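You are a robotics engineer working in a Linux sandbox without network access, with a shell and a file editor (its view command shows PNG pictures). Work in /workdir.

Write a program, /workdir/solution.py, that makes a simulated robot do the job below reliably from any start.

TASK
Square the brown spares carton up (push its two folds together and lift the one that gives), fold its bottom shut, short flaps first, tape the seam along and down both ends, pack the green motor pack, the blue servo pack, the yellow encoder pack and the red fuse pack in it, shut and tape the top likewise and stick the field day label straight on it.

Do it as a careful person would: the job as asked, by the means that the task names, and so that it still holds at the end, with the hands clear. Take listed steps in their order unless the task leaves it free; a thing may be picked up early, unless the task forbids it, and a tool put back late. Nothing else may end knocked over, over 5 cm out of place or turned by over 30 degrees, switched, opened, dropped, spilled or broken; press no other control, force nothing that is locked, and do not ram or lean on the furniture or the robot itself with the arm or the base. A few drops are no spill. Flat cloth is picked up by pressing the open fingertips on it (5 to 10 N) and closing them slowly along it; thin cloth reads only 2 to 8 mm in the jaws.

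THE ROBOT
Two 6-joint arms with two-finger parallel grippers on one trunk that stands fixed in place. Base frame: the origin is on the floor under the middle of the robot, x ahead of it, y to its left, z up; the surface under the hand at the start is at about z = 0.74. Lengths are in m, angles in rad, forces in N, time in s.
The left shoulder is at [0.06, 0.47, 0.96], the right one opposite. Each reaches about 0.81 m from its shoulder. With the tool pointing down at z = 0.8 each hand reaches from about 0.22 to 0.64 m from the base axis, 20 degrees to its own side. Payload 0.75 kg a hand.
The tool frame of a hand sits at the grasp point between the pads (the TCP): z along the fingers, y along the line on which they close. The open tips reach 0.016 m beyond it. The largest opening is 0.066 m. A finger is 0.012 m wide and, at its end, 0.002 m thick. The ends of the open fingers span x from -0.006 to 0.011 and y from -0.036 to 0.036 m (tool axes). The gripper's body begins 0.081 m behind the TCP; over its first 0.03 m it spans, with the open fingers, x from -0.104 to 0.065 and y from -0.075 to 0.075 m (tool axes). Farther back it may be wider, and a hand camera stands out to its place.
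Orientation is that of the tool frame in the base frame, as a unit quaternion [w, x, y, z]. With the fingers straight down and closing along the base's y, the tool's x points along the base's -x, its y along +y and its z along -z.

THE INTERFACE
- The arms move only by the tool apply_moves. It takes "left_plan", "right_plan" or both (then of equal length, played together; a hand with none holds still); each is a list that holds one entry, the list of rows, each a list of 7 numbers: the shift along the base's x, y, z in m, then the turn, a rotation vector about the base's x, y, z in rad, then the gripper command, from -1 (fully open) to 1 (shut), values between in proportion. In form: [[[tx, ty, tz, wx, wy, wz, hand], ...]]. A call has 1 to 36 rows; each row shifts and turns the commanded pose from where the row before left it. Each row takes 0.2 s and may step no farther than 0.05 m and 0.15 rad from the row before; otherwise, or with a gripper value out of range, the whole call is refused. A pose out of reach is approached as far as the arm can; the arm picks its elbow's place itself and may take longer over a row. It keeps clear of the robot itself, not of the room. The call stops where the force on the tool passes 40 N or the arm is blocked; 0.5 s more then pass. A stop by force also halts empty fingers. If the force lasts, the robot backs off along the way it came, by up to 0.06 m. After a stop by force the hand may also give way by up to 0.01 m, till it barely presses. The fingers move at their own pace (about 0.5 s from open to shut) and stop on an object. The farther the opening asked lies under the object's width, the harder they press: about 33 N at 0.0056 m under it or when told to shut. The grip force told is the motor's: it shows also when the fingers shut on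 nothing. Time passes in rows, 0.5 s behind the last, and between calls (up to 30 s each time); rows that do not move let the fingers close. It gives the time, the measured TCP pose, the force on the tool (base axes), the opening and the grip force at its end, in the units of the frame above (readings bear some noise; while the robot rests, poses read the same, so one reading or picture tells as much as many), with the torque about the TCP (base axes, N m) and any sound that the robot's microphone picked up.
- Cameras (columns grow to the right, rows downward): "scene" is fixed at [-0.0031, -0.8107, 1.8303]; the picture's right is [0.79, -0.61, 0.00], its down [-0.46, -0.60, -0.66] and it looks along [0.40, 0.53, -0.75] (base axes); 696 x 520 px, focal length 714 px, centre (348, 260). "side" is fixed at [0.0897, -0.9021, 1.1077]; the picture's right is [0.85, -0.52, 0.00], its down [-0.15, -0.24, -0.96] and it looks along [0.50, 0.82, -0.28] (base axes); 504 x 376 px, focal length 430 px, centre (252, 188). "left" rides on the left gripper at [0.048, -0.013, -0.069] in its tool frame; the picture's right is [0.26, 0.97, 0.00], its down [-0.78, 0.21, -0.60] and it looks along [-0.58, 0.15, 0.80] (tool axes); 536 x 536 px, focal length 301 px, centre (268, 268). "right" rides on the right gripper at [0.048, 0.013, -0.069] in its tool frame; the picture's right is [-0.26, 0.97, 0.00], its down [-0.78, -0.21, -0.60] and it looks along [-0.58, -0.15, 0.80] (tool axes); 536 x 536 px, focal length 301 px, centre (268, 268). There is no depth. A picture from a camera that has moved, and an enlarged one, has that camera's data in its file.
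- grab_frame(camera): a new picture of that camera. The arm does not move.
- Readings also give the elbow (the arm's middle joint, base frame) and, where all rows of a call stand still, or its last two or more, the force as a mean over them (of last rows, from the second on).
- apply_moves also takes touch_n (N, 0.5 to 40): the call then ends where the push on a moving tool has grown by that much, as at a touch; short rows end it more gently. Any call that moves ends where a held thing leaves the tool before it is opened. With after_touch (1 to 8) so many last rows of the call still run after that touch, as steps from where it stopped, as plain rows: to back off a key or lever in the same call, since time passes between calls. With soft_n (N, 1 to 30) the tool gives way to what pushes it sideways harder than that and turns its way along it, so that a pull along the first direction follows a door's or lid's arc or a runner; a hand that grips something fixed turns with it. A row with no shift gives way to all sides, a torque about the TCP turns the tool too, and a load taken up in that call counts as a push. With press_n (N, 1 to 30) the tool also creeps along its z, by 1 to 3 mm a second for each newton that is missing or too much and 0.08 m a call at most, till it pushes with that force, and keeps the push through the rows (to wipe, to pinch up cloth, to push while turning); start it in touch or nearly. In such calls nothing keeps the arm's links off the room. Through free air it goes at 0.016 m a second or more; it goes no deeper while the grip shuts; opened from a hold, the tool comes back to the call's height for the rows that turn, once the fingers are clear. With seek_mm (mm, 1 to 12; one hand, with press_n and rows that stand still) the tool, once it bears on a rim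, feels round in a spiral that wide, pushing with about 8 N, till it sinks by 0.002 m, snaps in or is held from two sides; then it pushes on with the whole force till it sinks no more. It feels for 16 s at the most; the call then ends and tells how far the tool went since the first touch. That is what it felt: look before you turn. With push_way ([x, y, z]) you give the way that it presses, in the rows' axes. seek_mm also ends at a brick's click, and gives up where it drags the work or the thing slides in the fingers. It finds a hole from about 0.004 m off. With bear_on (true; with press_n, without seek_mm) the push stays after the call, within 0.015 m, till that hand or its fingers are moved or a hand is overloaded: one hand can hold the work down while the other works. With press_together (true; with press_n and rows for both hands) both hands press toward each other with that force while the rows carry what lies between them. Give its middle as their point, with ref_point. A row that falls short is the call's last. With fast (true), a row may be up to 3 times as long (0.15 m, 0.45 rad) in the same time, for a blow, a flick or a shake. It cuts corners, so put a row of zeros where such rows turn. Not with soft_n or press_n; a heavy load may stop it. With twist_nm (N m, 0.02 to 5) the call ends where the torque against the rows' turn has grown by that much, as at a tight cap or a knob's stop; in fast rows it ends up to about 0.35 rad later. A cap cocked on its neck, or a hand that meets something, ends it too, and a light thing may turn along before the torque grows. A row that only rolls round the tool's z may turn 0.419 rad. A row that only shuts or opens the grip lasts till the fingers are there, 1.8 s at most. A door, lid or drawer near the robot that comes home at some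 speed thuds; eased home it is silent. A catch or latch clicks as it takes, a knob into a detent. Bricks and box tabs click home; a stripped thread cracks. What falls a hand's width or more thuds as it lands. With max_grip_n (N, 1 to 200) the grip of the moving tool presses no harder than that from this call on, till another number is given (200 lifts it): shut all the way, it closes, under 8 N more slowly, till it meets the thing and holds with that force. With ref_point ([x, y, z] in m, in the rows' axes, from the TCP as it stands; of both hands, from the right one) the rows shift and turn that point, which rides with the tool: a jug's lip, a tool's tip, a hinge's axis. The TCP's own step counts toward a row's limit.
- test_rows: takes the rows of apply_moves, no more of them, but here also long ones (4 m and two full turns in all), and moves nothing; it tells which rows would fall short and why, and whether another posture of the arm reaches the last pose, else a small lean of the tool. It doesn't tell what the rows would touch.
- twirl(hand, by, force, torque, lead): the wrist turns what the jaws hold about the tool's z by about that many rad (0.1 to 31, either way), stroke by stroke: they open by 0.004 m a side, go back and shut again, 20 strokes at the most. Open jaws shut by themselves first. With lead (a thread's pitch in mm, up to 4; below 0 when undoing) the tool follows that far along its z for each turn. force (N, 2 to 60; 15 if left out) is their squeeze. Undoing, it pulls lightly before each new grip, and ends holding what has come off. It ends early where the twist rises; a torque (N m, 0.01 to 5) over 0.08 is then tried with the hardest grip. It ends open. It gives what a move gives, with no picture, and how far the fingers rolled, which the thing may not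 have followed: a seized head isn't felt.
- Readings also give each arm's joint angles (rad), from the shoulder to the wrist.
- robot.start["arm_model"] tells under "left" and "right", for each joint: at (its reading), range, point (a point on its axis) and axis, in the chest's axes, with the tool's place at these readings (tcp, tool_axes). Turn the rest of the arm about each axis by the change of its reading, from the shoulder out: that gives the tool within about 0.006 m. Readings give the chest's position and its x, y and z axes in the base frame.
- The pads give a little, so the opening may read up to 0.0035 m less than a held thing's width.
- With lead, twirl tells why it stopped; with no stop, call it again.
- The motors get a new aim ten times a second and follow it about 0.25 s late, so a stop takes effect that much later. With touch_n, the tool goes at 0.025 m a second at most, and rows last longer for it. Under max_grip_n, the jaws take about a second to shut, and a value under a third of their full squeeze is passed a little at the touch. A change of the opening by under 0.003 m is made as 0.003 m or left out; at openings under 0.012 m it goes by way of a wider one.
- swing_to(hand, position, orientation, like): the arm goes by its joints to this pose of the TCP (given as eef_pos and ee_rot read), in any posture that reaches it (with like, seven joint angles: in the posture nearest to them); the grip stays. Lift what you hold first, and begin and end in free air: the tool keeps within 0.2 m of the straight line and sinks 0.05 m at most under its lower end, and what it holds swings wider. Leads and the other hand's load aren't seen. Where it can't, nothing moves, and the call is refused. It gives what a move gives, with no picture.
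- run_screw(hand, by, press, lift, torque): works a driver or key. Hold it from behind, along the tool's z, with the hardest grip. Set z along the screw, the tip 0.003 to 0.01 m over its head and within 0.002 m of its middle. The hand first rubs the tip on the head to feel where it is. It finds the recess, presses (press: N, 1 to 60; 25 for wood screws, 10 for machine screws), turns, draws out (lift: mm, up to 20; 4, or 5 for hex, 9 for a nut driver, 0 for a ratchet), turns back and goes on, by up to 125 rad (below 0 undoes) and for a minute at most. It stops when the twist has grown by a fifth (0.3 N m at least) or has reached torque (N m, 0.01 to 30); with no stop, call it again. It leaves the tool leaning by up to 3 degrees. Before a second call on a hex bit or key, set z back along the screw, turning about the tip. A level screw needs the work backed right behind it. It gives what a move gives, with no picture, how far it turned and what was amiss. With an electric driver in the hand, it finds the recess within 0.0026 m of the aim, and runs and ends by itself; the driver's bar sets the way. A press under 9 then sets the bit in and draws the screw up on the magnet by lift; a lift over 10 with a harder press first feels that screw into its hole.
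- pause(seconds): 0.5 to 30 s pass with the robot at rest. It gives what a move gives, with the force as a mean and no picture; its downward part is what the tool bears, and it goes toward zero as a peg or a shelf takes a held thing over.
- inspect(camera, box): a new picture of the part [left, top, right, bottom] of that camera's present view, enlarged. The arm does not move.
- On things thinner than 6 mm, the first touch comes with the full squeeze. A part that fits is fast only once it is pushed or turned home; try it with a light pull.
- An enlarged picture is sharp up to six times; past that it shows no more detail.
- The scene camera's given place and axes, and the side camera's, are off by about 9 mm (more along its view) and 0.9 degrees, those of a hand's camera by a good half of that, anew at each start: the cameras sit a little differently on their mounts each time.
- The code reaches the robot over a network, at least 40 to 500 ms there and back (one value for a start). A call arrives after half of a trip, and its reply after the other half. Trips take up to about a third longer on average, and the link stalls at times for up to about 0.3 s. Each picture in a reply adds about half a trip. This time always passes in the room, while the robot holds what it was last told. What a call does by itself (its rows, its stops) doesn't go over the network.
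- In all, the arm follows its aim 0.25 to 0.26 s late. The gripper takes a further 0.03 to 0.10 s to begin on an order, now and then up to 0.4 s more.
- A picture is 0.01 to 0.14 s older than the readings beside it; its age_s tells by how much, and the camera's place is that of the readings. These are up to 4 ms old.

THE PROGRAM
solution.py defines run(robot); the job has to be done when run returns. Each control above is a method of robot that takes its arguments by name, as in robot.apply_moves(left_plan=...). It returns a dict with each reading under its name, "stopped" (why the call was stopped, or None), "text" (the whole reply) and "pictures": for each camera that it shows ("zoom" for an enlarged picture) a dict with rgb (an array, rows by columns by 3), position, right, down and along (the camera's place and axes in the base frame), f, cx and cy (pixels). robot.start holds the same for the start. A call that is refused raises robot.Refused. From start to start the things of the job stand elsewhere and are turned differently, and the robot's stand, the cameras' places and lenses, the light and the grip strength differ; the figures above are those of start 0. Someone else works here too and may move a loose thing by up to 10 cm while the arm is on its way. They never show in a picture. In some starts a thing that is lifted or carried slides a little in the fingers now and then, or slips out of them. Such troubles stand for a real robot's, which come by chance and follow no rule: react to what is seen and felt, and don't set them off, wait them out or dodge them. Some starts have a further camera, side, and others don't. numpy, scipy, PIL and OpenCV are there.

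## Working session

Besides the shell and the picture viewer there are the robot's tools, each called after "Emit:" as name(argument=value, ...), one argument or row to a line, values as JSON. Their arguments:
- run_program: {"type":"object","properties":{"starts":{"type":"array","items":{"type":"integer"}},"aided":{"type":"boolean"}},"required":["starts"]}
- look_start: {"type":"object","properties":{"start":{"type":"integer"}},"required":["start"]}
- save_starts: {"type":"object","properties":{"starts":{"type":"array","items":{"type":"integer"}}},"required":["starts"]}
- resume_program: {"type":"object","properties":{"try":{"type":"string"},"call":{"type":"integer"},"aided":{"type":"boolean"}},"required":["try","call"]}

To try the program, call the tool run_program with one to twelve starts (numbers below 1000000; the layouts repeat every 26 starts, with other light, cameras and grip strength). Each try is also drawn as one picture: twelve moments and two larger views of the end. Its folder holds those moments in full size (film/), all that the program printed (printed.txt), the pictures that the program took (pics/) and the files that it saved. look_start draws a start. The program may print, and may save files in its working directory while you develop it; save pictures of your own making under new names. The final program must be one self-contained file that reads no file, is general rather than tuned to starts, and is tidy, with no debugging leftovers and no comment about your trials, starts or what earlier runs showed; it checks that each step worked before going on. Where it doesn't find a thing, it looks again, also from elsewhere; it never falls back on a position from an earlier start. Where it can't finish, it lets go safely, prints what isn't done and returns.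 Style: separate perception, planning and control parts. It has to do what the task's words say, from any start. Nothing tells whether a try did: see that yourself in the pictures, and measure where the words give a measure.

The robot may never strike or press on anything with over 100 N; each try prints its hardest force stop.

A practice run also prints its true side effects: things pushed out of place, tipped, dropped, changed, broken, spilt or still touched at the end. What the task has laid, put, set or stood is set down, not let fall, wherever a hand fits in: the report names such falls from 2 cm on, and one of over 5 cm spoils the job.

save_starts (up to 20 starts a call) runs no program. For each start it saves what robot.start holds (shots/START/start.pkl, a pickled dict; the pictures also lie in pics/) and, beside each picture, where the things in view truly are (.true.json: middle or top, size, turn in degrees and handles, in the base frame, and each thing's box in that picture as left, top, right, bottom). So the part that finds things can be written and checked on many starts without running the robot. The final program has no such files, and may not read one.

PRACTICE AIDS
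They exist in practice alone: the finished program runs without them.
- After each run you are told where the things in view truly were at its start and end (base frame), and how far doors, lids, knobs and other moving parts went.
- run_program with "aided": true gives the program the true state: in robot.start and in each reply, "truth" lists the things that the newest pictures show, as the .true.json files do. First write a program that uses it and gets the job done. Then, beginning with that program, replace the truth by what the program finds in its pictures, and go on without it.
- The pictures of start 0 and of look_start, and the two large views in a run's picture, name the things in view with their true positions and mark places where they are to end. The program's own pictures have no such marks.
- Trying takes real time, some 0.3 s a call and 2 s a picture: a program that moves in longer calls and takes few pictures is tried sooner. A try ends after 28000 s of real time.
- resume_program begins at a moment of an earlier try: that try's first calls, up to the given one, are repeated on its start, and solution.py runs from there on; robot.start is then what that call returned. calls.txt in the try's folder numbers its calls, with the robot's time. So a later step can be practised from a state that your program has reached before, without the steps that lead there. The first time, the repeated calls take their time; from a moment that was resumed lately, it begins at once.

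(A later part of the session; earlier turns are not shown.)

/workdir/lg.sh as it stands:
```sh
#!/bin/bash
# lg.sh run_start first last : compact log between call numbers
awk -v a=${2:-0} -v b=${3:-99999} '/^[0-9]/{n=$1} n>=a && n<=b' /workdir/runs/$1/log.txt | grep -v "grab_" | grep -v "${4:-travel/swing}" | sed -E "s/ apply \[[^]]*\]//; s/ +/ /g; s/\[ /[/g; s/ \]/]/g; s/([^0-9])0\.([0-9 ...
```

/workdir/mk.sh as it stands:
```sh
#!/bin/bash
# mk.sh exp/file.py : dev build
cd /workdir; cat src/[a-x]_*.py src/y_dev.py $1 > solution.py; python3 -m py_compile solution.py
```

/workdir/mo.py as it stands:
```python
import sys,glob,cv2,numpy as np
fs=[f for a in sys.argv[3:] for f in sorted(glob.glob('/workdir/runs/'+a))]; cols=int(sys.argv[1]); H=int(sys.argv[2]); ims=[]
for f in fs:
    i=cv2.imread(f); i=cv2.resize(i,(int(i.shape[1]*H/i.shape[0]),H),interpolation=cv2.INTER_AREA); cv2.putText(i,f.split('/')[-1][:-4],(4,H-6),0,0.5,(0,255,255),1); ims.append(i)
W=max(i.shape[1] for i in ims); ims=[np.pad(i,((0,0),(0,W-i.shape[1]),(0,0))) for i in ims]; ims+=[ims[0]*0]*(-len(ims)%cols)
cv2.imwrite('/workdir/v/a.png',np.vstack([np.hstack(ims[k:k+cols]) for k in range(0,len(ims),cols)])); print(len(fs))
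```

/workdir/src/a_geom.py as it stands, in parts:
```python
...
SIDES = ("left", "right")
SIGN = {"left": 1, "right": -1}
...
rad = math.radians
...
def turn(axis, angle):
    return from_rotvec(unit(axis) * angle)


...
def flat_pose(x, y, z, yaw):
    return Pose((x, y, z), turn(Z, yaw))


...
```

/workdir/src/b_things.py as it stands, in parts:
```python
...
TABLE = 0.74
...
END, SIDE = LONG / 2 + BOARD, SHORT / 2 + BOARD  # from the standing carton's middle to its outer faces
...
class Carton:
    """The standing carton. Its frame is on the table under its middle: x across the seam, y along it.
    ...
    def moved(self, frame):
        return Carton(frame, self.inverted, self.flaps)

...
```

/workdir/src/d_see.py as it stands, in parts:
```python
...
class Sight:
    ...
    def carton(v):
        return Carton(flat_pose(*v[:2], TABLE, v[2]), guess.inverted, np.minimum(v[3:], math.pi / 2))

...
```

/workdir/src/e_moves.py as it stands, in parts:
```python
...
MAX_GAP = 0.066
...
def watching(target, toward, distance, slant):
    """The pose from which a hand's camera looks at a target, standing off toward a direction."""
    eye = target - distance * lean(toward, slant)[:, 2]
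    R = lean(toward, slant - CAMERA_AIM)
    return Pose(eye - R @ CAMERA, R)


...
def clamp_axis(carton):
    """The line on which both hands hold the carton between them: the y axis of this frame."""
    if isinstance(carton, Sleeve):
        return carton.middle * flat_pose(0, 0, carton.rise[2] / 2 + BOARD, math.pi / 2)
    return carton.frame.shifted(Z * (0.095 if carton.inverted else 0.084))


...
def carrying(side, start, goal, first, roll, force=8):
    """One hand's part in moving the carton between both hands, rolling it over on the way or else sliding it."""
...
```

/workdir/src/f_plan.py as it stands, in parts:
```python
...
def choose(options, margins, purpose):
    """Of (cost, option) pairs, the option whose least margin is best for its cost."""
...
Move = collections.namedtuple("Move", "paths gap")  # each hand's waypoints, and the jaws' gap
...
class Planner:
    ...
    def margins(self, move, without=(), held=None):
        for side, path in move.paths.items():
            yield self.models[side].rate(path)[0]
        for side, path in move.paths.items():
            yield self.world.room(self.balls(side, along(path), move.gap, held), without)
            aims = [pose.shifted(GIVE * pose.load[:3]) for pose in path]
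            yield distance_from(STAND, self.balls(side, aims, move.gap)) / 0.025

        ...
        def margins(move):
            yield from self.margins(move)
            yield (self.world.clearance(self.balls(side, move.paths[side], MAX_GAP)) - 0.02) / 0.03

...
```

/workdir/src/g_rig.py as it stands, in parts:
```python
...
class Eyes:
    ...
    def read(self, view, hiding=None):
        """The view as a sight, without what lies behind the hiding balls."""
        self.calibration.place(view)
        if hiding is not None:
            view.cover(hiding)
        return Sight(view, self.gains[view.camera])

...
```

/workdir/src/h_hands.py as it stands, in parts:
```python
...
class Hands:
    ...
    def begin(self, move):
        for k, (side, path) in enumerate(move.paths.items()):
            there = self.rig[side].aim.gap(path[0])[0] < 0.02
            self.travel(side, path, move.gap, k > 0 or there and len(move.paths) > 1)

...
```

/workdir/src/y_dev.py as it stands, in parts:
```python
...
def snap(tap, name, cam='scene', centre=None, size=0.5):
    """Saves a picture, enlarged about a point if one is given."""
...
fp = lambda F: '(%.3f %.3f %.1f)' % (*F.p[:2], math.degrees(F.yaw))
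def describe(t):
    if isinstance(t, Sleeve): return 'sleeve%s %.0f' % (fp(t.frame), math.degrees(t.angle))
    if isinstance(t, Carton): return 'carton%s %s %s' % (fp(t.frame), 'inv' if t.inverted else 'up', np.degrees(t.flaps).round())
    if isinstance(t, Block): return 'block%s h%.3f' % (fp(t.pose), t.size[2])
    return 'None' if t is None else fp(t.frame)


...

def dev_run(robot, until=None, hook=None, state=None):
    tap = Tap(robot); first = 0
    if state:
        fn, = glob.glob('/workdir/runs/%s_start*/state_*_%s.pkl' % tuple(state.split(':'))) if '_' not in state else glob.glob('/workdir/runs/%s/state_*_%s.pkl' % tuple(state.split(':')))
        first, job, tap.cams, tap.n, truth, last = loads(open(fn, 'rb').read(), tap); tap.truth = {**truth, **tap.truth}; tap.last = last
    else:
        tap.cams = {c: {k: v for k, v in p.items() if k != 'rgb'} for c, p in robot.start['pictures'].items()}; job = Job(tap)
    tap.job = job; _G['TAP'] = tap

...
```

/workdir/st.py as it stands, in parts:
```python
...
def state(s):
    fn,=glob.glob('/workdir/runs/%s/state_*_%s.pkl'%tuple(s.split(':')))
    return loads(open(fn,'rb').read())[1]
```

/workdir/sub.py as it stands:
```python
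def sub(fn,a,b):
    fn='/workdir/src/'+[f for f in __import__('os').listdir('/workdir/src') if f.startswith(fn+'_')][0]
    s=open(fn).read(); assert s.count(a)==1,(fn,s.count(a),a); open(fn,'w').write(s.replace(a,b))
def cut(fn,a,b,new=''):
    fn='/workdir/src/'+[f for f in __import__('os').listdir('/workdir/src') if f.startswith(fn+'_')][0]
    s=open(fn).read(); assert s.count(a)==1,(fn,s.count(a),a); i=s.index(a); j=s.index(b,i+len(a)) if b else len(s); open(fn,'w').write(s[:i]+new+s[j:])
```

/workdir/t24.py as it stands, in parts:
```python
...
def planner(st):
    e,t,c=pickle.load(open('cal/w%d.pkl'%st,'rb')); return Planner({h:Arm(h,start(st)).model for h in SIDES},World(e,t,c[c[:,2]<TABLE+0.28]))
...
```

```bash
cd /workdir; cat src/d_see.py
```

```text
# ======================================================================
# Perception: colours and shapes
# ======================================================================

MAT_COLOUR = vec(112, 140, 139)

# Hue (degrees), its tolerance and the least saturation, in the plane of log(red/green) and log(blue/green).
HUES = {"green": (214, 16, 0.33), "blue": (132, 26, 0.27), "yellow": (275, 12, 0.45), "red": (353, 24, 0.38),
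        "brown": (299, 30, 0.17), "orange": (295, 16, 0.62), "mat": (183, 24, 0.09)}


def ramp(values, width):
    return np.clip(0.5 + values / width, 0, 1)


def white_balance(views):
    """The gains that give the mat its usual colour in these pictures of one camera."""
    pixels = np.concatenate([view.rgb[::4, ::4][view.clear[::4, ::4] > 0] for view in views]) + 2.0
    red, blue = np.log(pixels[:, [0, 2]] / pixels[:, [1]]).T
    mat = (np.abs(red + 0.23) < 0.14) & (np.abs(blue) < 0.15) & (pixels[:, 1] > 70)
    return MAT_COLOUR / np.median(pixels[mat], 0) if mat.sum() > 200 else np.ones(3)


class Sight:
    """A placed picture, read as how far each pixel is of each colour."""

    def __init__(self, view, gains):
        self.view = view
        rgb = (cv2.GaussianBlur(view.rgb.astype(np.float32), (0, 0), 0.7) + 2) * gains.astype(np.float32)
        red, blue = np.log(rgb[..., 0] / rgb[..., 1]), np.log(rgb[..., 2] / rgb[..., 1])
        self.hue, self.saturation = np.degrees(np.arctan2(blue, red)), np.hypot(red, blue)
        self.light = rgb.max(2) / MAT_COLOUR.max()
        self.known = {}

    def colour(self, name):
        if name not in self.known:
            if name == "white":
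                share = ramp(0.16 - self.saturation, 0.06) * ramp(self.light - 1.25, 0.2)
            elif name == "bench":
                share = ramp(0.07 - self.saturation, 0.03) * ramp(0.3 - np.abs(self.light - 1.0), 0.1)
            else:
                hue, tolerance, least = HUES[name]
                share = (ramp(tolerance - np.abs(wrap(self.hue - hue, 360)), 8) * ramp(self.saturation - least, least / 2)
                         * ramp(self.light - 0.2, 0.1))
                if name == "mat":
                    share *= ramp(0.42 - self.saturation, 0.06) * ramp(self.light - 0.4, 0.1)
            self.known[name] = (share * self.view.clear).astype(np.float32)
        return self.known[name]

    def evidence(self, name):
        """From 1 where a thing of this colour shows, to -1 where the table does. Print on it counts half."""
        key = "evidence of " + name
            own, mat = self.colour(name), self.colour("mat")
            if name == "white":
                own = cv2.morphologyEx(own, cv2.MORPH_CLOSE, np.ones((9, 9)))
            elif name in PACKS:
                own = np.maximum(own, 0.5 * enclosed(own > 0.5) * (1 - mat))
            against = np.maximum(np.maximum(mat, 0.5 * self.colour("bench")), 0.25)
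            signed = (own - against * np.clip(1 - 2 * own, 0, 1) ** 0.5) * self.view.clear
            self.known[key] = cv2.GaussianBlur(signed.astype(np.float32), (0, 0), 1.3)


def enclosed(mask):
    """The convex hulls of a mask's patches."""
    hulls = np.zeros(mask.shape, np.uint8)
    joined = cv2.morphologyEx(mask.astype(np.uint8), cv2.MORPH_CLOSE, np.ones((5, 5)))
    for outline in cv2.findContours(joined, cv2.RETR_EXTERNAL, cv2.CHAIN_APPROX_SIMPLE)[0]:
        cv2.fillConvexPoly(hulls, cv2.convexHull(outline), 1)
    return hulls


def silhouette(view, pieces):
    """What convex pieces cover in a picture: the slices of their window and a mask of it."""
    local = [view.pose.inv()(points) for points in pieces]
    outlines = [view.centre + view.f * p[:, :2] / np.maximum(p[:, 2:], 0.004) for p in local if p[:, 2].max() > 0.01]
    every = np.concatenate(outlines or [np.zeros((1, 2))])
    low, high = (np.clip(corner, 0, view.clear.shape[::-1]).astype(int) for corner in (every.min(0), every.max(0) + 2))
    mask = np.zeros((high - low)[::-1], np.uint8)
    if mask.size:
        for outline in outlines:
            cv2.fillConvexPoly(mask, cv2.convexHull(((outline - low) * 16).astype(np.int32)), 1, shift=4)
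    return (slice(low[1], high[1]), slice(low[0], high[0])), mask


def covered(sights, pieces, image):
    """The sum over all pictures of image(sight) within the pieces' silhouette."""
    total = 0.0
    for sight in sights:
        window, mask = silhouette(sight.view, pieces)
        if mask.size:
            total += float(np.einsum("ij,ij->", image(sight)[window], mask))
    return total


def share(sights, pieces, image):
    """The mean of image(sight) over the pieces' silhouettes."""
    return covered(sights, pieces, image) / max(covered(sights, pieces, lambda s: s.view.clear.astype(np.float32)), 50)


def best_sights(sights, pieces, count):
    """The pictures that show most of the pieces."""
    areas = [covered([sight], pieces, lambda s: s.view.clear.astype(np.float32)) for sight in sights]
    return [sights[k] for k in np.argsort(areas)[::-1][:count] if areas[k] > 100]


def climb(score, start, steps, halvings=5):
    """Pattern search for the values with the best score."""
    best, steps = np.array(start, float), np.array(steps, float)
    top = score(best)
    for _ in range(halvings + 1):
        for _ in range(12):
            before = best
            for step in np.diag(steps):
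                for trial in (best + step, best - step):
                    if (value := score(trial)) > top:
                        best, top = trial, value
                        break
            if best is before:
                break
            if (value := score(2 * best - before)) > top:
                best, top = 2 * best - before, value
        steps = steps / 2
    return best


def fit_shape(sights, colour, shape, start, steps, count=6):
    """The values for which shape(values), a list of convex pieces, covers the colour best; and how well (0 to 1)."""
    sights = best_sights(sights, shape(start), count)
    values = climb(lambda v: covered(sights, shape(v), lambda s: s.evidence(colour)), start, steps)
    return values, share(sights, shape(values), lambda s: s.evidence(colour))


# The part of the table that the arms can reach, as a frame and its half sizes.
WORK_AREA = flat_pose(0.48, -0.1, TABLE, 0), 0.28, 0.75


def seen_from_above(sights, points, image):
    """The mean of image(sight) at points over the pictures that show them, and the number of those."""
    total, count = np.zeros(points.shape[:2]), np.zeros(points.shape[:2])
    for sight in sights:
        view = sight.view
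        way = view.pose.p - points
        shown = view.sample(points, view.clear) * (way[..., 2] > 0.3 * np.linalg.norm(way, axis=2))
        shown = shown * (way @ view.pose.R[:, 2] < 0)
        total += shown * view.sample(points, image(sight))
        count += shown
    return total / np.maximum(count, 1), count


def likely_places(sights, colour, size, height, count=3, step=0.004):
    """Where a rectangle of this colour may lie at a height over the table: the best (x, y, yaw)."""
    area, half_x, half_y = WORK_AREA
    points = grid(area.shifted(Z * height), half_x, half_y, step)
    mean, shown = seen_from_above(sights, points, lambda s: s.evidence(colour))
    mean = (mean * shown / (shown + 0.5)).astype(np.float32)
    near = np.minimum(*(np.hypot(points[..., 0] - 0.06, points[..., 1] - y) for y in (0.47, -0.47))) < 0.76
    half = step * round((norm(size[:2]) / 2 + 0.015) / step)
    cells = grid(Pose(), half, half, step)
    yaws, scores = np.radians(np.arange(-90, 90, 7.5)), []
    for yaw in yaws:
        distance = Block(flat_pose(0, 0, 0, yaw), (size[0], size[1], 1)).distance(cells)
        inside, ring = distance < 0, (distance > 0.005) & (distance < 0.015)
        scores.append(cv2.filter2D(mean, -1, inside / inside.sum())
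                      - 0.7 * cv2.filter2D(np.maximum(mean, 0), -1, ring / ring.sum()))
    score, turned, places = np.max(scores, 0) * near * (points[..., 0] < 0.7), np.argmax(scores, 0), []
    while len(places) < count and score.max() > 0.1:
        cell = np.unravel_index(score.argmax(), score.shape)
        places.append((*points[cell][:2], yaws[turned[cell]]))
        score[np.linalg.norm(points - points[cell], axis=2) < 0.7 * size[0]] = 0
    return places


# ======================================================================
# Perception: the things. Each finder returns None where the pictures don't show its thing.
# ======================================================================


def find_pack(sights, name):
    """The pack as a block on the table, on whichever face it lies; the block's x is its longer side."""
    a, b, c = PACKS[name]
    found = []
    for place in likely_places(sights, name, (a, b), c / 2, 5):
        near = best_sights(sights, [standing_on(TABLE, (a, b, c), *place).corners()], 5)
        fits = []
        for (size, favour), spun in itertools.product((((a, b, c), 1.0), ((a, c, b), 0.92), ((b, c, a), 0.9)), range(4)):
            values, _ = fit_shape(near, name, lambda v: [standing_on(TABLE, size, *v).corners()],
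                                  place + Z * spun * math.pi / 4, (0.006, 0.006, 0.15))
            block = standing_on(TABLE, size, *values)
            fits.append((favour * covered(near, [block.corners()], lambda s: s.evidence(name)), block))
        block = max(fits, key=lambda fit: fit[0])[1]
        quality = share(near, [block.corners()], lambda s: s.evidence(name))
        printed = share(near, [block.corners()], lambda s: s.view.clear * ramp(0.3 - s.saturation, 0.1)
                        * ramp(s.light - 0.6, 0.2) * (1 - s.colour("mat")))
        if quality > 0.3 and printed > 0.1:
            found.append((quality, block))
    return max(found, key=lambda fit: fit[0])[1] if found else None


def find_flat_carton(sights):
    """The flat carton. The slits between its upper flaps tell which way round it lies."""
    def fitted(start):
        return fit_shape(sights, "brown", lambda v: Sleeve.flat(*v).pieces(), start, (0.008, 0.008, 0.06), 8)

    for place in likely_places(sights, "brown", (LONG + SHORT, TALL + 2 * FLAP), 0.005, 2, 0.008):
        values, quality = fitted(place)
        if quality > 0.7:
            values = min((values, values + Z * math.pi), key=lambda v: slit_light(sights, Sleeve.flat(*v).frame))
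            return Sleeve.flat(*fitted(values)[0])
    return None


def slit_light(sights, frame):
    darkest = []
    for y in (-0.09, 0.09):
        points = grid(frame * Pose((SHORT - LONG / 2, y, 0.01)), 0.012, 0.02, 0.001)
        mean, shown = seen_from_above(sights, points, lambda s: s.light)
        if shown.min() > 0:
            darkest.append(mean.mean(0).min() / np.median(mean))
    return min(darkest, default=1.0)


def find_sleeve(sights, guess):
    """The lying carton near a guess."""
    def sleeve(v):
        angle = float(np.clip(v[3], FLAT, rad(135)))
        return Sleeve(flat_pose(*v[:2], TABLE, v[2]) * Pose(-X * SHORT / 2 * math.cos(angle)), angle)

    starts = [Sleeve(guess.frame, angle) for angle in (FLAT, rad(35), rad(88))]
    fits = [fit_shape(sights, "brown", lambda v: sleeve(v).pieces(), (*start.middle.p[:2], start.frame.yaw, start.angle),
                      (0.012, 0.012, 0.08, 0.15)) for start in starts]
    values, quality = max(fits, key=lambda fit: covered(sights, sleeve(fit[0]).pieces(), lambda s: s.evidence("brown")))
    return sleeve(values) if quality > 0.6 else None


def find_carton(sights, guess):
    """The standing carton near a guess. Flaps that its outline doesn't show keep their guessed angles."""
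    def carton(v):
        return Carton(flat_pose(*v[:2], TABLE, v[2]), guess.inverted, np.minimum(v[3:], math.pi / 2))

    values, quality = fit_shape(sights, "brown", lambda v: carton(v).pieces(),
                                (*guess.frame.p[:2], guess.frame.yaw, *guess.flaps), (0.012, 0.012, 0.08) + (0.15,) * 4)
    return carton(values) if quality > 0.6 else None


def find_gun(sights):
    """The lying tape gun, from its red hub and handle."""
    def gun(v):
        return Gun(flat_pose(*v[:2], TABLE + GUN_LEVEL, v[2]) * Pose(-GUN_HUB))

    found = []
    for x, y, _ in likely_places(sights, "red", (0.065, 0.065), GUN_LEVEL + 0.026, 4):
        roll = [drum(Pose((x, y, TABLE)), 0, 0, 0.054, 0, 0.054)]
        near = best_sights(sights, roll, 6)
        if share(near, roll, lambda s: s.colour("orange")) > 0.25:
            yaw = max(np.radians(range(0, 360, 6)),
                      key=lambda yaw: covered(near, gun((x, y, yaw)).pieces(), lambda s: s.colour("red")))
            found.append(fit_shape(near, "red", lambda v: gun(v).pieces(), (x, y, yaw), (0.004, 0.004, 0.05)))
    values, quality = max(found, key=lambda fit: fit[1], default=(None, 0))
    return gun(values) if quality > 0.45 else None


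def find_held_gun(sights, guess):
    """The tape gun in the hand near a guess. It can tip and slide only along the faces that the jaws hold."""
    def gun(v):
        return Gun(guess.frame * Pose((v[0], 0, v[1]), turn(Y, v[2])))

    def score(v):
        return (covered(sights, gun(v).pieces(), lambda s: s.evidence("red"))
                + covered(sights, [gun(v).roll()], lambda s: s.evidence("orange")))

    found = gun(max((climb(score, (0, 0, tip), (0.004, 0.004, 0.03)) for tip in (-0.12, 0, 0.12)), key=score))
    return found if share(sights, found.pieces(), lambda s: s.colour("red")) > 0.25 else None


def find_feeder(sights):
    """The feeder with its label; its dark top shows beyond the label's stuck end."""
    level = TABLE + FEEDER_HEIGHT
    found = []
    for place in likely_places(sights, "white", LABEL, FEEDER_HEIGHT, 5):
        (x, y, yaw), quality = fit_shape(sights, "white", lambda v: [standing_on(level, LABEL, *v).corners()], place,
                                         (0.004, 0.004, 0.08))
        for frame in (flat_pose(x, y, level, yaw + k) for k in (0, math.pi)):
            beyond = grid(frame * Pose((0.068, 0, 0)), 0.012, 0.025, 0.004)
            dark = seen_from_above(sights, beyond, lambda s: ramp(0.7 - s.light, 0.2))[0].mean()
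            if quality > 0.45 and dark > 0.6:
                found.append((quality + dark, Feeder(frame)))
    return max(found, key=lambda fit: fit[0])[1] if found else None


def shown_in_place(sights, colour, thing):
    """Whether the pictures show a thing where it is taken to be, and no better anywhere near by."""
    pivot = Pose(middle(thing))
    pieces = [pivot.inv()(piece) for piece in thing.pieces()]

    def shape(v):
        return [(pivot * flat_pose(*v[:2], 0, v[2]))(piece) for piece in pieces]

    near = best_sights(sights, thing.pieces(), 3)
    best = fit_shape(near, colour, shape, (0, 0, 0), (0.02, 0.02, 0.1))[1]
    return share(near, thing.pieces(), lambda s: s.evidence(colour)) > max(0.3, best - 0.12)


def table_edge(sights):
    """The x of the table's front edge."""
    points = grid(flat_pose(0.32, -0.1, TABLE, 0), 0.14, 0.35, 0.002)
    mat = seen_from_above(sights, points, lambda s: s.colour("mat"))[0] > 0.3
    return float(np.percentile(points[0, mat.argmax(1), 0][mat.any(1)], 30))


def clutter(sights, edge, known, step=0.01):
    """Points that fill whatever stands on the table besides the known blocks: the room that no picture sees through."""
    area, half_x, half_y = WORK_AREA
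    ground = grid(area, half_x, half_y, step / 2)
    bare = seen_from_above(sights, ground, lambda s: np.maximum(s.colour("mat"), s.colour("bench")))[0]
    taken = (bare < 0.3) & (ground[..., 0] > edge + 0.012)
    for block in known:
        level = np.dstack([ground[..., :2], np.full(taken.shape, block.pose.p[2])])
        taken &= block.distance(level) > 0.012 + 0.3 * block.size[2]
    taken = cv2.morphologyEx(taken.astype(np.uint8), cv2.MORPH_OPEN, np.ones((2, 2)))

    def clear_through(sight):
        if "through" not in sight.known:
            pixels = np.dstack(np.meshgrid(*map(np.arange, sight.light.shape[::-1])))
            cells = (sight.view.on_level(pixels, TABLE) - ground[0, 0])[..., :2] * (1, -1) / (step / 2)
            behind = cv2.remap(bare, cells.astype(np.float32), None, cv2.INTER_NEAREST) > 0.5
            sight.known["through"] = (sight.colour("mat") > 0.85) + np.float32(0.3) * sight.colour("bench") * behind
        return sight.known["through"]

    columns, points = ground[::2, ::2][taken[::2, ::2] > 0][None], []
    for height in np.arange(0, 0.28, step):
        if columns.size:
            points.append(columns[0] + Z * height)
            through, count = seen_from_above(sights, columns + Z * (height + step), clear_through)
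            columns = columns[:, (count * through)[0] < 0.8]
    return np.concatenate(points or [np.zeros((1, 3))])
```

```bash
cd /workdir; python3 - <<'E'
from sub import *
sub('y','def dev_run(','''def ends(job, tap):
    """Close pictures of both ends of the carton."""
    c = job.carton
    for side in SIDES:
        way = SIGN[side] * c.frame.R[:, 1]; target = c.frame((0, SIGN[side] * END, c.top - 0.02))
        opts = [(0.01 * abs(sl - 55) + 0.005 * abs(a), Move({side: [watching(target, turn(Z, rad(a)) @ way, 0.24, sl)]}, MAX_GAP)) for sl in (35, 45, 55, 65) for a in (0, 20, -20, 40, -40)]
        job.hands.begin(choose(opts, job.planner.margins, 'look')); snap(tap, 'end', side)


def after(job, name, extra):
    """Runs extra() after each call of a Job method."""
    f = getattr(Job, name)
    def g(self, *a):
        r = f(self, *a); extra(); return r
    setattr(Job, name, g)


def dev_run(''')
E
cat > exp/r.py <<'E'
def hook(job,tap):
    after(job,'tape',lambda: ends(job,tap))
    for n in ('turn_over','spread'): after(job,n,lambda: snap(tap,'c','scene',job.carton.frame((0,0,0.1)),0.6))
def run(robot): dev_run(robot, until=8, hook=hook, state='063_start8:305')
E
./mk.sh exp/r.py; cat dry2.py | head -80
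```

```text
exec(open('lib.py').read())
import sys,time
stat={}
def callers(): return [f.name for f in traceback.extract_stack()[:-2]]
def play(self,paths):
    tr={s:self[s].track(p) for s,p in paths.items()}
    n=max(len(t) for t in tr.values()); stat['t']+=0.2*n+0.7
    for k in range(0,n,2):
        B=[J.planner.balls(s,[self[s].model.chain(tr[s][min(k,len(tr[s])-1)] if s in tr else self[s].q)[0]],self[s].gap,J.hands.held[s]) for s in SIDES]
        d=apart(*B)
        if d<stat['apart'][0]: stat['apart']=(round(d,3),[c for c in callers() if c not in('go','swing')][-2:])
    for s,p in paths.items():
        a=self[s]; dq=np.abs(np.diff(np.vstack([a.q,tr[s]]),axis=0)).max()
        if dq>stat['dq'][0]: stat['dq']=(round(dq,2),[c for c in callers() if c not in('go','swing')][-2:])
        a.read=tr[s][-1]-a.offsets; a.aim=p[-1]; g=(1-a.jaws)*MAX_GAP/2; c=callers()
        if c[-1]=='set_jaws': a.gap=g+(0.007 if c[-2]=='take' else 0.017 if c[-2]=='take_gun' else 0)
def jump(self,side,q):
    a=self[side]; a.read=q-a.offsets; a.aim=a.pose; stat['t']+=4; stat['jumps'].append(side[0]+('!' if J.hands.held[side] is not None else ''))
def pause(self,s): stat['t']+=s
Rig.play,Rig.jump,Rig.pause=play,jump,pause
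def sights_(self,c): stat['pics']+=len(c); return [1]*len(c)
Scout.sights=sights_; Scout.find=staticmethod(lambda s,n,g=None:copy.copy(g)); shown_in_place=lambda *a:True
def survey_(self):
    self.planner.world=(lambda e,t,c:World(e,t,c[c[:,2]<TABLE+0.28]))(*pickle.load(open('cal/w%d.pkl'%st,'rb')))
    for s in SIDES: jump(self.rig,s,self.rig[s].model.rate(surveying(s,self.rig[s].model.shoulder)[-1:],self.rig[s].q)[1])
Scout.survey=survey_
for st in ([int(a) for a in sys.argv[1:]] or SV):
    stat=dict(t=0,pics=0,apart=(1,),dq=(0,),jumps=[]); J=Job(NS(start=start(st),Refused=KeyboardInterrupt)); t=time.time(); r='ok'
    for w,step in J.steps():
        try: step()
        except Trouble as e:
            r='%s: %s %s'%(w,e,[f.name for f in traceback.extract_tb(e.__traceback__)][1:]); tb=e.__traceback__
            while tb:
                if tb.tb_frame.f_code.co_name=='route' and 'floor' in tb.tb_frame.f_locals:
                    L=tb.tb_frame.f_locals; r+=' needed %.3f here %.3f goal %.3f'%(L['floor'],L['clearance'](L['here'],L['here']),L['clearance'](L['goal'],L['goal']))
                    b=J.planner.balls(L['side'],[L['model'].chain(np.array(L[k]))[0] for k in ('here','goal')],L['gap'],L['held']); print('apart',apart(b,L['others']),np.array([L[k] for k in ('here','goal')]),[L['model'].chain(np.array(L[k]))[0].p for k in ('here','goal')], 'other',J.rig[OTHER[L['side']]].aim.p)
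                tb=tb.tb_next
            break
    stat['t']=round(stat['t']); stat['jumps']=''.join(stat['jumps']); print(st,r,*stat.values(),'cpu%.0f'%(time.time()-t),flush=True)
```

Emit:
resume_program(
  try="063_start8",
  call=305,
  aided=true,
)

```text
start 8: the program ran to its end; ended at 726 s after 57 calls; force stops 0; side effects: none; picture: runs/071_start8/film.png
truly, at the start (base frame, m): brown spares carton middle [0.383, -0.287, 0.742], turned -7.0 degrees; green motor pack middle [0.329, 0.038, 0.76], turned -167.0 degrees; brown spares carton inside top [0.377, -0.331, 0.818], turned -7.0 degrees; blue servo pack middle [0.58, -0.101, 0.757], turned 53.0 degrees; yellow encoder pack middle [0.421, -0.121, 0.759], turned 109.0 degrees; red fuse pack middle [0.402, 0.117, 0.752], turned 161.0 degrees; field day label middle [0.501, 0.013, 0.815], turned -90.0 degrees; brown spares carton left bottom flap middle [0.337, -0.367, 0.748], turned to 0.0 degrees (shut 90.0, open 0.0); brown spares carton front bottom flap middle [0.371, -0.375, 0.742], turned to 0.0 degrees (shut 90.0, open 0.0); brown spares carton left wall middle [0.348, -0.282, 0.748], turned to 2.0 degrees (shut 90.0, open 0.0); brown spares carton back bottom flap middle [0.52, -0.394, 0.751], turned to 0.0 degrees (shut 90.0, open 0.0); brown spares carton back wall middle [0.532, -0.306, 0.751], turned to 178.0 degrees (shut 90.0, open 0.0); brown spares carton left top flap middle [0.359, -0.198, 0.748], turned to 0.0 degrees (shut 90.0, open 0.0); brown spares carton right bottom flap middle [0.555, -0.395, 0.744], turned to -0.0 degrees (shut 90.0, open 0.0); brown spares carton front top flap middle [0.394, -0.199, 0.742], turned to 0.0 degrees (shut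 90.0, open 0.0); red tape gun middle [0.433, -0.629, 0.769], turned 15.0 degrees
truly, at the end (base frame, m): brown spares carton middle [0.317, -0.244, 0.866], turned -50.0 degrees; green motor pack middle [0.419, 0.342, 0.76], turned -19.0 degrees; brown spares carton inside top [0.376, -0.195, 0.911], turned -50.0 degrees; blue servo pack middle [0.556, 0.387, 0.757], turned 171.0 degrees; yellow encoder pack middle [0.296, 0.302, 0.759], turned 100.0 degrees; red fuse pack middle [0.395, 0.244, 0.752], turned -42.0 degrees; field day label middle [0.501, 0.013, 0.815], turned -90.0 degrees; brown spares carton left bottom flap middle [0.33, -0.141, 0.912], turned to 90.6 degrees (shut 90.0, open 0.0); brown spares carton left wall middle [0.306, -0.111, 0.866], turned to 87.5 degrees (shut 90.0, open 0.0); brown spares carton right bottom flap middle [0.426, -0.253, 0.911], turned to 93.0 degrees (shut 90.0, open 0.0); brown spares carton right wall middle [0.449, -0.283, 0.866], turned to 87.5 degrees (shut 90.0, open 0.0); brown spares carton front bottom flap middle [0.346, -0.219, 0.917], turned to 90.2 degrees (shut 90.0, open 0.0); brown spares carton back bottom flap middle [0.41, -0.175, 0.916], turned to 90.4 degrees (shut 90.0, open 0.0); brown spares carton right top flap middle [0.449, -0.284, 0.781], turned to -0.1 degrees (shut 90.0, open 0.0); brown spares carton left top flap middle [0.312, -0.118, 0.782], turned to 13.8 degrees (shut 90.0, open 0.0); brown spares carton back wall middle [0.439, -0.15, 0.866], turned to 92.5 degrees (shut 90.0, open 0.0)
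truly, parts that move: brown spares carton left bottom flap turns from 90 (shut) to 0 (open) degrees: 0 at the start, 0 to 91 on the way, 90.6 at the end; brown spares carton front bottom flap turns from 90 (shut) to 0 (open) degrees: 0 at the start, 0 to 90.4 on the way, 90.2 at the end; brown spares carton left wall turns from 90 (shut) to 0 (open) degrees: 2 at the start, 2 to 87.5 on the way, 87.5 at the end; brown spares carton back bottom flap turns from 90 (shut) to 0 (open) degrees: 0 at the start, 0 to 90.4 on the way, 90.4 at the end; brown spares carton back wall turns from 90 (shut) to 0 (open) degrees: 178 at the start, 92.5 to 178 on the way, 92.5 at the end; brown spares carton left top flap turns from 90 (shut) to 0 (open) degrees: 0 at the start, 0 to 13.8 on the way, 13.8 at the end; brown spares carton right bottom flap turns from 90 (shut) to 0 (open) degrees: -0 at the start, -0 to 93 on the way, 93 at the end; brown spares carton front top flap turns from 90 (shut) to 0 (open) degrees: 0 at the start, 0 to 2.1 on the way, 0 at the end
Trouble in turning it over: there is no room or no reach to carry the carton.
Trouble in turning it over: there is no room or no reach to carry the carton.
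Trouble in turning it over: there is no room or no reach to carry the carton.
Trouble in turning it over: there is no room or no reach to carry the carton.
Trouble in turning it over: there is no room or no reach to carry the carton.
FAILED at 6 362
```

```bash
cd /workdir; ./lg.sh 071_start8 305 362 | cut -c1-200 | head -40; python3 mo.py 2 536 "071_start8/s_*.png"; ls runs/071_start8
```

```text
# find_held_gun (.452 -.300 -63.0) .2s 
316 614s attempt/g/tape |l p[.348 -.158 .99] e[-1 0 5] f[1 -2 1] g66
317 616s attempt/g/tape |l p[.347 -.155 .935] e[-2 2 0] f[2 -2 21] g66
318 618s g/tape/reach |r p[.429 -.263 1.038] e[1 1 4] f[0 -1 -2] g22
319 619s tape/reach/settle |r p[.428 -.264 1.033] e[0 0 -1] f[0 1 -3] g22
320 628s attempt/g/tape |r p[.38 -.193 1.097] e[3 -3 -4] f[0 -4 4] g22 || heard: rip, rip
321 630s attempt/g/tape |l p[.344 -.151 .965] e[0 -2 0] f[2 -2 -3] g66
322 631s g/tape/set_jaws |l p[.344 -.152 .968] e[0 -2 3] f[3 -5 -1] g0
323 634s attempt/g/tape |l p[.392 -.116 .933] e[2 2 0] f[2 -2 17] g0
324 641s attempt/g/tape |r p[.249 -.005 1.047] e[1 0 -3] f[1 -5 2] g22 || heard: rip, rip, rip, rip, rip
325 646s attempt/g/tape |r p[.221 .031 1.024] e[-1 -1 7] f[-1 1 -2] g22
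326 647s g/tape/settle |r p[.221 .033 1.016] e[-2 1 -1] f[0 -2 -3] g22
327 655s attempt/g/tape |r p[.257 -.016 1.036] e[1 -1 5] f[0 -4 -5] g22 || heard: rip, rip, snap
328 656s attempt/g/tape |r p[.255 -.013 1.039] e[1 0 6] f[0 -4 -5] g22
329 659s attempt/g/tape |l p[.39 -.118 1.016] e[0 1 -2] f[0 0 -2] g0
330 663s attempt/g/tape |r p[.436 -.272 1.154] e[2 1 5] f[3 2 -3] g22
333 678s tape/return_gun/reach |r p[.404 -.656 .8] e[1 0 3] f[0 -1 -2] g22
334 679s return_gun/reach/settle |r p[.403 -.656 .796] e[0 0 -1] f[0 0 -3] g22
335 681s g/tape/return_gun |r p[.405 -.657 .764] e[2 -1 2] f[-3 2 1] g22
336 682s g/tape/return_gun |r p[.405 -.658 .764] e[2 -2 3] f[-2 0 13] g22
337 684s tape/return_gun/set_jaws |r p[.406 -.658 .764] e[3 -2 4] f[0 0 0] g52
338 687s g/tape/return_gun |r p[.402 -.658 .932] e[0 -2 -1] f[1 0 -2] g52
340 691s begin/travel/set_jaws |l p[.267 .032 1.084] e[0 1 0] f[3 -5 2] g66
345 703s begin/travel/set_jaws |r p[.24 -.315 1.161] e[-2 1 1] f[0 1 -2] g66
# find_carton carton(.382 -.201 38.8) inv [83. 84. 90. 90.] .1s TRUE in [.376, -.195, .911] y-50.0 tNone bb=90 bw=92 fb=90 ft=0 lb=90 lt=13 lw=87 rb=93 rw=87
# STEP 6 turning it over 350
351 712s attempt/recover/withdraw |l p[.224 -.008 1.031] e[-1 0 -2] f[0 0 -3] g66
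352 swing {'hand': 'left'} 713s withdraw/take_over/jump |l p[.224 -.008 1.032] e[-1 -1 -1] f[0 1 0] g66
353 715s attempt/recover/withdraw |r p[.54 -.397 1.035] e[1 0 2] f[-7 0 -2] g66
354 swing {'hand': 'right'} 716s withdraw/take_over/jump |r p[.54 -.397 1.035] e[1 0 2] f[-4 -1 -2] g66
355 swing {'hand': 'left'} 717s withdraw/take_over/jump |l p[.224 -.008 1.032] e[0 0 0] f[0 1 -1] g66
356 swing {'hand': 'right'} 718s withdraw/take_over/jump |r p[.54 -.397 1.037] e[0 0 3] f[-4 0 -3] g66
357 swing {'hand': 'left'} 720s withdraw/take_over/jump |l p[.224 -.009 1.032] e[0 0 1] f[0 0 -1] g66
358 swing {'hand': 'right'} 721s withdraw/take_over/jump |r p[.541 -.397 1.036] e[1 0 0] f[7 1 2] g66
359 swing {'hand': 'left'} 722s withdraw/take_over/jump |l p[.224 -.009 1.032] e[0 0 1] f[-1 0 -1] g66
360 swing {'hand': 'right'} 723s withdraw/take_over/jump |r p[.541 -.397 1.036] e[1 0 -2] f[7 0 2] g66
361 swing {'hand': 'left'} 724s withdraw/take_over/jump |l p[.224 -.009 1.032] e[0 0 0] f[0 1 0] g66
362 swing {'hand': 'right'} 725s withdraw/take_over/jump |r p[.541 -.397 1.035] e[0 0 -2] f[6 0 2] g66
2
calls.txt
f_314_find_held_gun.pkl
f_346_find_carton.pkl
film
film.png
log.txt
pics
printed.txt
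s_348_end.png
s_350_end.png
solution.py
state_05_305.pkl
state_06_350.pkl
state_06_354.pkl
state_06_356.pkl
state_06_358.pkl
state_06_360.pkl
```

View /workdir/v/a.png

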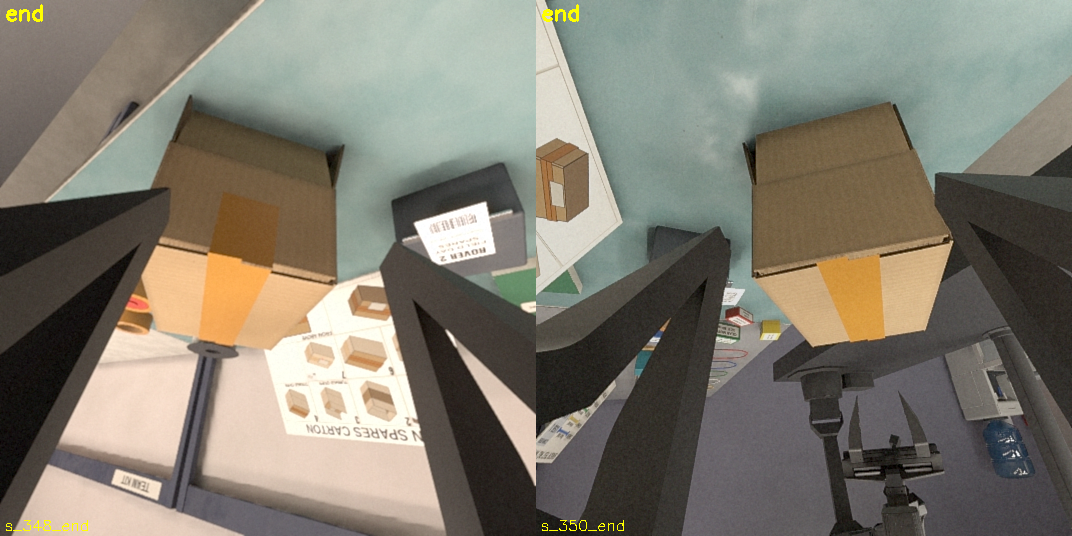

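```bash
cd /workdir; cat st.py lib.py; cat > t29.py <<'E'
exec(open('st.py').read())
J=state('071_start8:350'); P=J.planner; print(describe(J.carton), fp(J.work), P.world.edge)
for yaw in (30,35,39,45):
  c=J.carton.moved(flat_pose(0.382,-0.201,TABLE,rad(yaw))); goal=c.moved(J.work)
  for roll in (0,180,-180):
    g=goal if roll==0 else Carton(J.work,False,(0,0,0,0))
    print(yaw,roll,[max((np.round(list(P.margins(Move({s:carrying(s,clamp_axis(c),clamp_axis(g),f+a,roll)},0.045),('carton',))),1).tolist() for f in (0,180) for a in (0,20,-20,40,-40)),key=min) for s in SIDES])
print(J.rig['right'].model.limits)
E
python3 t29.py; sed -n 95,248p src/a_geom.py
```

```text
exec(open('lib.py').read())
import sys,time
class Refused(Exception): pass
def state(s):
    fn,=glob.glob('/workdir/runs/%s/state_*_%s.pkl'%tuple(s.split(':')))
    return loads(open(fn,'rb').read())[1]
import glob,re
for f in sorted(glob.glob('/workdir/src/[a-y]_*.py')): exec(open(f).read())
def gridded(im,hx,hy,step,every=0.01,c=(0,0)):
    im=im.copy()
    for x in np.arange(math.ceil((c[0]-hx)/every)*every,c[0]+hx,every):
        u=int(round((x-c[0]+hx)/step)); cv2.line(im,(u,0),(u,8),(255,255,0),1); cv2.putText(im,'%d'%round(x*1000),(u-10,20),0,0.33,(255,255,0))
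        for y in np.arange(math.ceil((c[1]-hy)/every)*every,c[1]+hy,every):
            v=int(round((hy-y+c[1])/step)); im[max(v-1,0):v+1,max(u-1,0):u+1]=(255,255,0); cv2.putText(im,'%d'%round(y*1000),(0,v+3),0,0.33,(255,255,0))
    return im
def out(ims,fn='/workdir/v/a.png',cols=None):
    H=max(i.shape[0] for i in ims); W=max(i.shape[1] for i in ims); cols=cols or len(ims)
    ims=[np.pad(i if i.ndim==3 else np.dstack([i]*3),((0,H-i.shape[0]),(0,W-i.shape[1]),(0,0))) for i in ims]; ims+=[ims[0]*0]*(-len(ims)%cols)
    cv2.imwrite(fn,np.vstack([np.hstack(ims[k:k+cols]) for k in range(0,len(ims),cols)])[...,::-1])
def truth(st):
    T={}
    for f in glob.glob('/workdir/shots/%d/pics/*.true.json'%st):
        for t in json.load(open(f))['things']: T[t['name'].replace('brown spares ','')]=t
    return T
def start(st): return pickle.load(open('/workdir/shots/%d/start.pkl'%st,'rb'))
SH=vec(0.006,0,0)
SIZE={'green motor pack':PACKS['green'],'blue servo pack':PACKS['blue'],'yellow encoder pack':PACKS['yellow'],'red fuse pack':PACKS['red']}
from types import SimpleNamespace as NS
SV=[0,2,3,5,8,9,11,12,13,17,20,24]
def survey(st,cal=True):
    S=pickle.load(open('/workdir/runs/056_start%d/shots.pkl'%st,'rb')); s=start(st)
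    V=[View(x['pic'],x['camera'],NS(read=x['read'],reported=Pose(*x['reported']),gap=0.066) if x['read'] is not None else None) for x in S]
    C=Calibration({h:Arm(h,s).model for h in SIDES})
    if cal:
        C.errors=pickle.load(open('/workdir/cal/e%d.pkl'%st,'rb'))
        for v in V: C.place(v)
    return V,C
def flat_truth(st):
    T=truth(st)['carton inside']; y=rad(T['yaw']); R=turn(Z,y)
    return Pose(vec(T['top'][0],T['top'][1],0.74)+R@vec(0.075,0.045,0)+SH,R)
def pack_truth(st,n):
    t=truth(st).get(n)
    return None if t is None else flat_pose(*t['centre'],rad(t['yaw'])).shifted(SH)
def vis(v,P):
    u=v.project(P); ok=(u>2).all(-1)&(u<np.array(v.rgb.shape[1::-1])-3).all(-1)&(v.pose.inv()(P)[...,2]>0.02); ui=u[ok].round().astype(int); ok2=v.clear[ui[:,1],ui[:,0]]>0
    return v.rgb[ui[ok2,1],ui[ok2,0]].astype(float)

def sights(st):
    V,C=survey(st); g={c:white_balance([v for v in V if v.camera==c]) for c in C.CAMERAS}
    return [Sight(v,g[v.camera]) for v in V]
def draw(im,v,pieces,col=(255,0,255)):
    for p in pieces:
        if (v.pose.inv()(p)[:,2]>0.01).all(): cv2.polylines(im,[cv2.convexHull((v.project(p)*16).astype(np.int32))],True,col,1,cv2.LINE_AA,4)
    return im
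carton(0.382 -0.201 38.8) inv [83. 84. 90. 90.] (0.370 -0.200 25.0) 0.23400000000000004
30 0 [[1.7, 1.1, 1.1], [0.9, 2.1, 8.2]]
30 180 [[1.5, 0.1, 0.2], [0.6, 0.7, 8.3]]
30 -180 [[1.5, 0.3, 0.6], [0.6, 2.3, 8.3]]
35 0 [[1.8, 0.2, 0.3], [0.6, 1.5, 8.4]]
35 180 [[1.5, -0.5, -0.3], [0.5, 0.9, 8.2]]
35 -180 [[1.2, 0.1, 0.3], [0.2, 2.3, 8.3]]
39 0 [[1.6, -0.3, -0.1], [0.3, 1.5, 8.4]]
39 180 [[1.5, -0.6, -0.4], [0.2, 0.9, 8.2]]
39 -180 [[1.2, -0.3, -0.2], [-0.1, 2.3, 8.3]]
45 0 [[1.6, -0.5, -0.3], [-0.2, 1.5, 8.4]]
45 180 [[-0.7, -0.5, -0.3], [-0.3, 0.9, 8.2]]
45 -180 [[1.2, -0.6, -0.4], [-0.3, 1.9, 8.1]]
[[-3.054  3.054]
 [-1.815  1.221]
 [ 0.035  3.103]
 [-3.054  3.026]
 [-1.821  2.199]
 [-2.998  3.054]]
    def inv(self):
        return Pose(-self.R.T @ self.p, self.R.T)

    def shifted(self, d):
        return Pose(self.p + d, self.R, self.load)

    def pushing(self, force, point=None):
        arm = np.zeros(3) if point is None else point - self.p
        return Pose(self.p, self.R, self.load + vec(*force, *cross(arm, force)))

    def slack(self):
        return Pose(self.p, self.R)

    def turned(self, R, about=None):
        about = self.p if about is None else about
        return Pose(about + R @ (self.p - about), R @ self.R)

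    def toward(self, other, s):
        w = to_rotvec(other.R @ self.R.T)
        return Pose(self.p + s * (other.p - self.p), from_rotvec(s * w) @ self.R,
                    self.load + s * (other.load - self.load))

    def gap(self, other):
        return norm(other.p - self.p), norm(to_rotvec(other.R @ self.R.T))

    @property
    def yaw(self):
        return bearing(self.R[:, 0])


def flat_pose(x, y, z, yaw):
    return Pose((x, y, z), turn(Z, yaw))


def along(path, step=0.03, angle=0.25):
    """Near poses along the straight lines between a path's waypoints."""
    poses = [path[0]]
    for a, b in zip(path, path[1:]):
        count = 1 + int(max(np.divide(a.gap(b), (step, angle))))
        poses += [a.toward(b, k / count) for k in range(1, count)] + [b]
    return poses


# How the soft joints behave, from the shoulder to the wrist.
JOINT_STIFFNESS = vec(75, 190, 150, 44, 42, 10)  # N m/rad
JOINT_FRICTION = vec(2.5, 11, 8, 3.5, 4, 4) / 1000  # rad that a moving joint trails by
JOINT_SAG = vec(0, 2.7, 2.7, 10, 6, 2) / 1000  # rad for each N m of the arm's own weight


class ArmModel:
    """Kinematics of one arm, from the joint axes that the robot reports."""

    def __init__(self, model, chest):
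        used = [i for i, a in enumerate(model["axis"]) if norm(a) > 0.5]
        self.used = used
        self.at = np.array(model["at"])[used]
        self.ranges = self.limits = np.array(model["range"])[used]
        self.points = np.array(model["point"])[used] + chest
        self.axes = np.array([unit(model["axis"][i]) for i in used])
        axes = np.array(model["tool_axes"]).T
        self.tool = Pose(np.array(model["tcp"]) + chest, axes_zy(axes[:, 2], axes[:, 1]))
        self.shoulder = self.points[1]
        self.upper = norm(self.points[2] - self.points[1])
        self.fore = norm(self.points[4] - self.points[2])
        self.hand = norm(self.tool.p - self.points[4])
        self.zero, points, axes = self.chain(np.zeros(6))
        self.senses = np.sign(axes[[0, 3, 5], 2]).tolist()
        rise = points[2] - self.shoulder
        self.crook = math.atan2(rise[0], rise[2])

    def chain(self, q):
        """The tool's pose, a point on each joint's axis, and the axes."""
        move, points, axes = Pose(), [], []
        for point, axis, change in zip(self.points, self.axes, q - self.at):
            points.append(move(point))
            axes.append(move.R @ axis)
            R = from_rotvec(axis * change)
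            move = move * Pose(point - R @ point, R)
        return move * self.tool, np.array(points), np.array(axes)

    def solve(self, pose):
        """Both wrist postures that reach the pose with the elbow up; limits are not applied."""
        d = pose.p - self.hand * pose.R[:, 2] - self.shoulder
        reach = norm(d)
        if not 0.1 < reach < self.upper + self.fore - 1e-4:
            return []
        lift = math.acos((self.upper ** 2 + reach ** 2 - self.fore ** 2) / (2 * self.upper * reach))
        drop = math.acos((self.fore ** 2 + reach ** 2 - self.upper ** 2) / (2 * self.fore * reach))
        slope, swing = math.asin(d[2] / reach), bearing(d)
        q2 = math.pi / 2 - self.crook - slope - lift
        q3 = math.pi / 2 - (slope - drop) - q2
        rest = (turn(Z, swing) @ turn(Y, q2 + q3)).T @ pose.R @ self.zero.R.T
        bend = math.acos(min(1.0, max(-1.0, rest[2, 2])))
        first, last = math.atan2(rest[1, 2], rest[0, 2]), math.atan2(rest[2, 1], -rest[2, 0])
        s1, s4, s6 = self.senses
        return [vec(s1 * swing, q2, q3, s4 * wrap(first + flip), sign * bend, s6 * wrap(last + flip))
                for flip, sign in ((0.0, 1), (math.pi, -1))]

    def elbows(self, wrists):
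        """Where the elbow is for each of these places of the wrist."""
        reach = np.linalg.norm(wrists - self.shoulder, axis=1, keepdims=True)
        way = (wrists - self.shoulder) / reach
        up = (Z - way * way[:, 2:]) / np.sqrt(1 - way[:, 2:] ** 2)
        ahead = (self.upper ** 2 + reach ** 2 - self.fore ** 2) / (2 * reach)
        return self.shoulder + ahead * way + np.sqrt(np.maximum(self.upper ** 2 - ahead ** 2, 0)) * up

    def room(self, q):
        """How far (rad) the nearest joint is from its limit."""
        return float(min((q - self.limits[:, 0]).min(), (self.limits[:, 1] - q).min()))

    def follow(self, poses, q):
        """Joint angles along a run of near poses, starting from q; None where one is out of reach."""
        track = []
        for pose in poses:
            options = [q + wrap(s - q) for s in self.solve(pose)]
            if not options:
                return None
            q = min(options, key=lambda s: np.abs(s - q).max())
            track.append(q)
        return np.array(track)

    @staticmethod
    def stops(a, b):
        """The joint angles on the way between two postures. A wrist that has to bend the other way does so by itself."""
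        if a[4] * b[4] > 0:
            return np.array([a, b])
        stops = np.array([a, *[np.add(a, np.subtract(b, a) * a[4] / (a[4] - b[4]))] * 2, b])
        stops[1:3, 4] = np.copysign(0.22, (a[4], b[4]))
        return stops

    def rate(self, path, now=None):
        """The best wrist posture for a path: its margin (1 is ample, under 0 fails) and its first joint angles."""
        slack = self.upper + self.fore - max(norm(p.p - self.hand * p.R[:, 2] - self.shoulder) for p in path)
        if slack < 0.005:
            return -1.0 + slack, None
        poses, best = along(path, 0.05), (False, -1.0, None)
        for first in self.solve(poses[0]):
            track = self.follow(poses, first)
            if track is not None:
                margin = min((self.room(track) - 0.05) / 0.2, (np.abs(track[:, 4]).min() - 0.1) / 0.2,
                             (slack - 0.005) / 0.025)
                kept = now is not None and margin > 0.3 and now[4] * first[4] > 0
                best = max(best, (kept, margin, first), key=lambda option: option[:2])
        return best[1:]

    def give(self, q, load):
        """How far beyond q the joints have to aim to bear the arm's weight and exert the load."""
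        tool, points, axes = self.chain(q)
        weight = np.zeros(6)
        for mass, centre, n in ((0.8, points[1:3].mean(0), 2), (0.75, points[[2, 4]].mean(0), 3),
                                (0.75, points[4] + 0.09 * tool.R[:, 2], 6)):
            weight[:n] += (np.cross(centre - points[:n], -9.81 * mass * Z) * axes[:n]).sum(1)
        torque = ((np.cross(tool.p - points, load[:3]) + load[3:]) * axes).sum(1)
        return torque / JOINT_STIFFNESS - JOINT_SAG * weight
```

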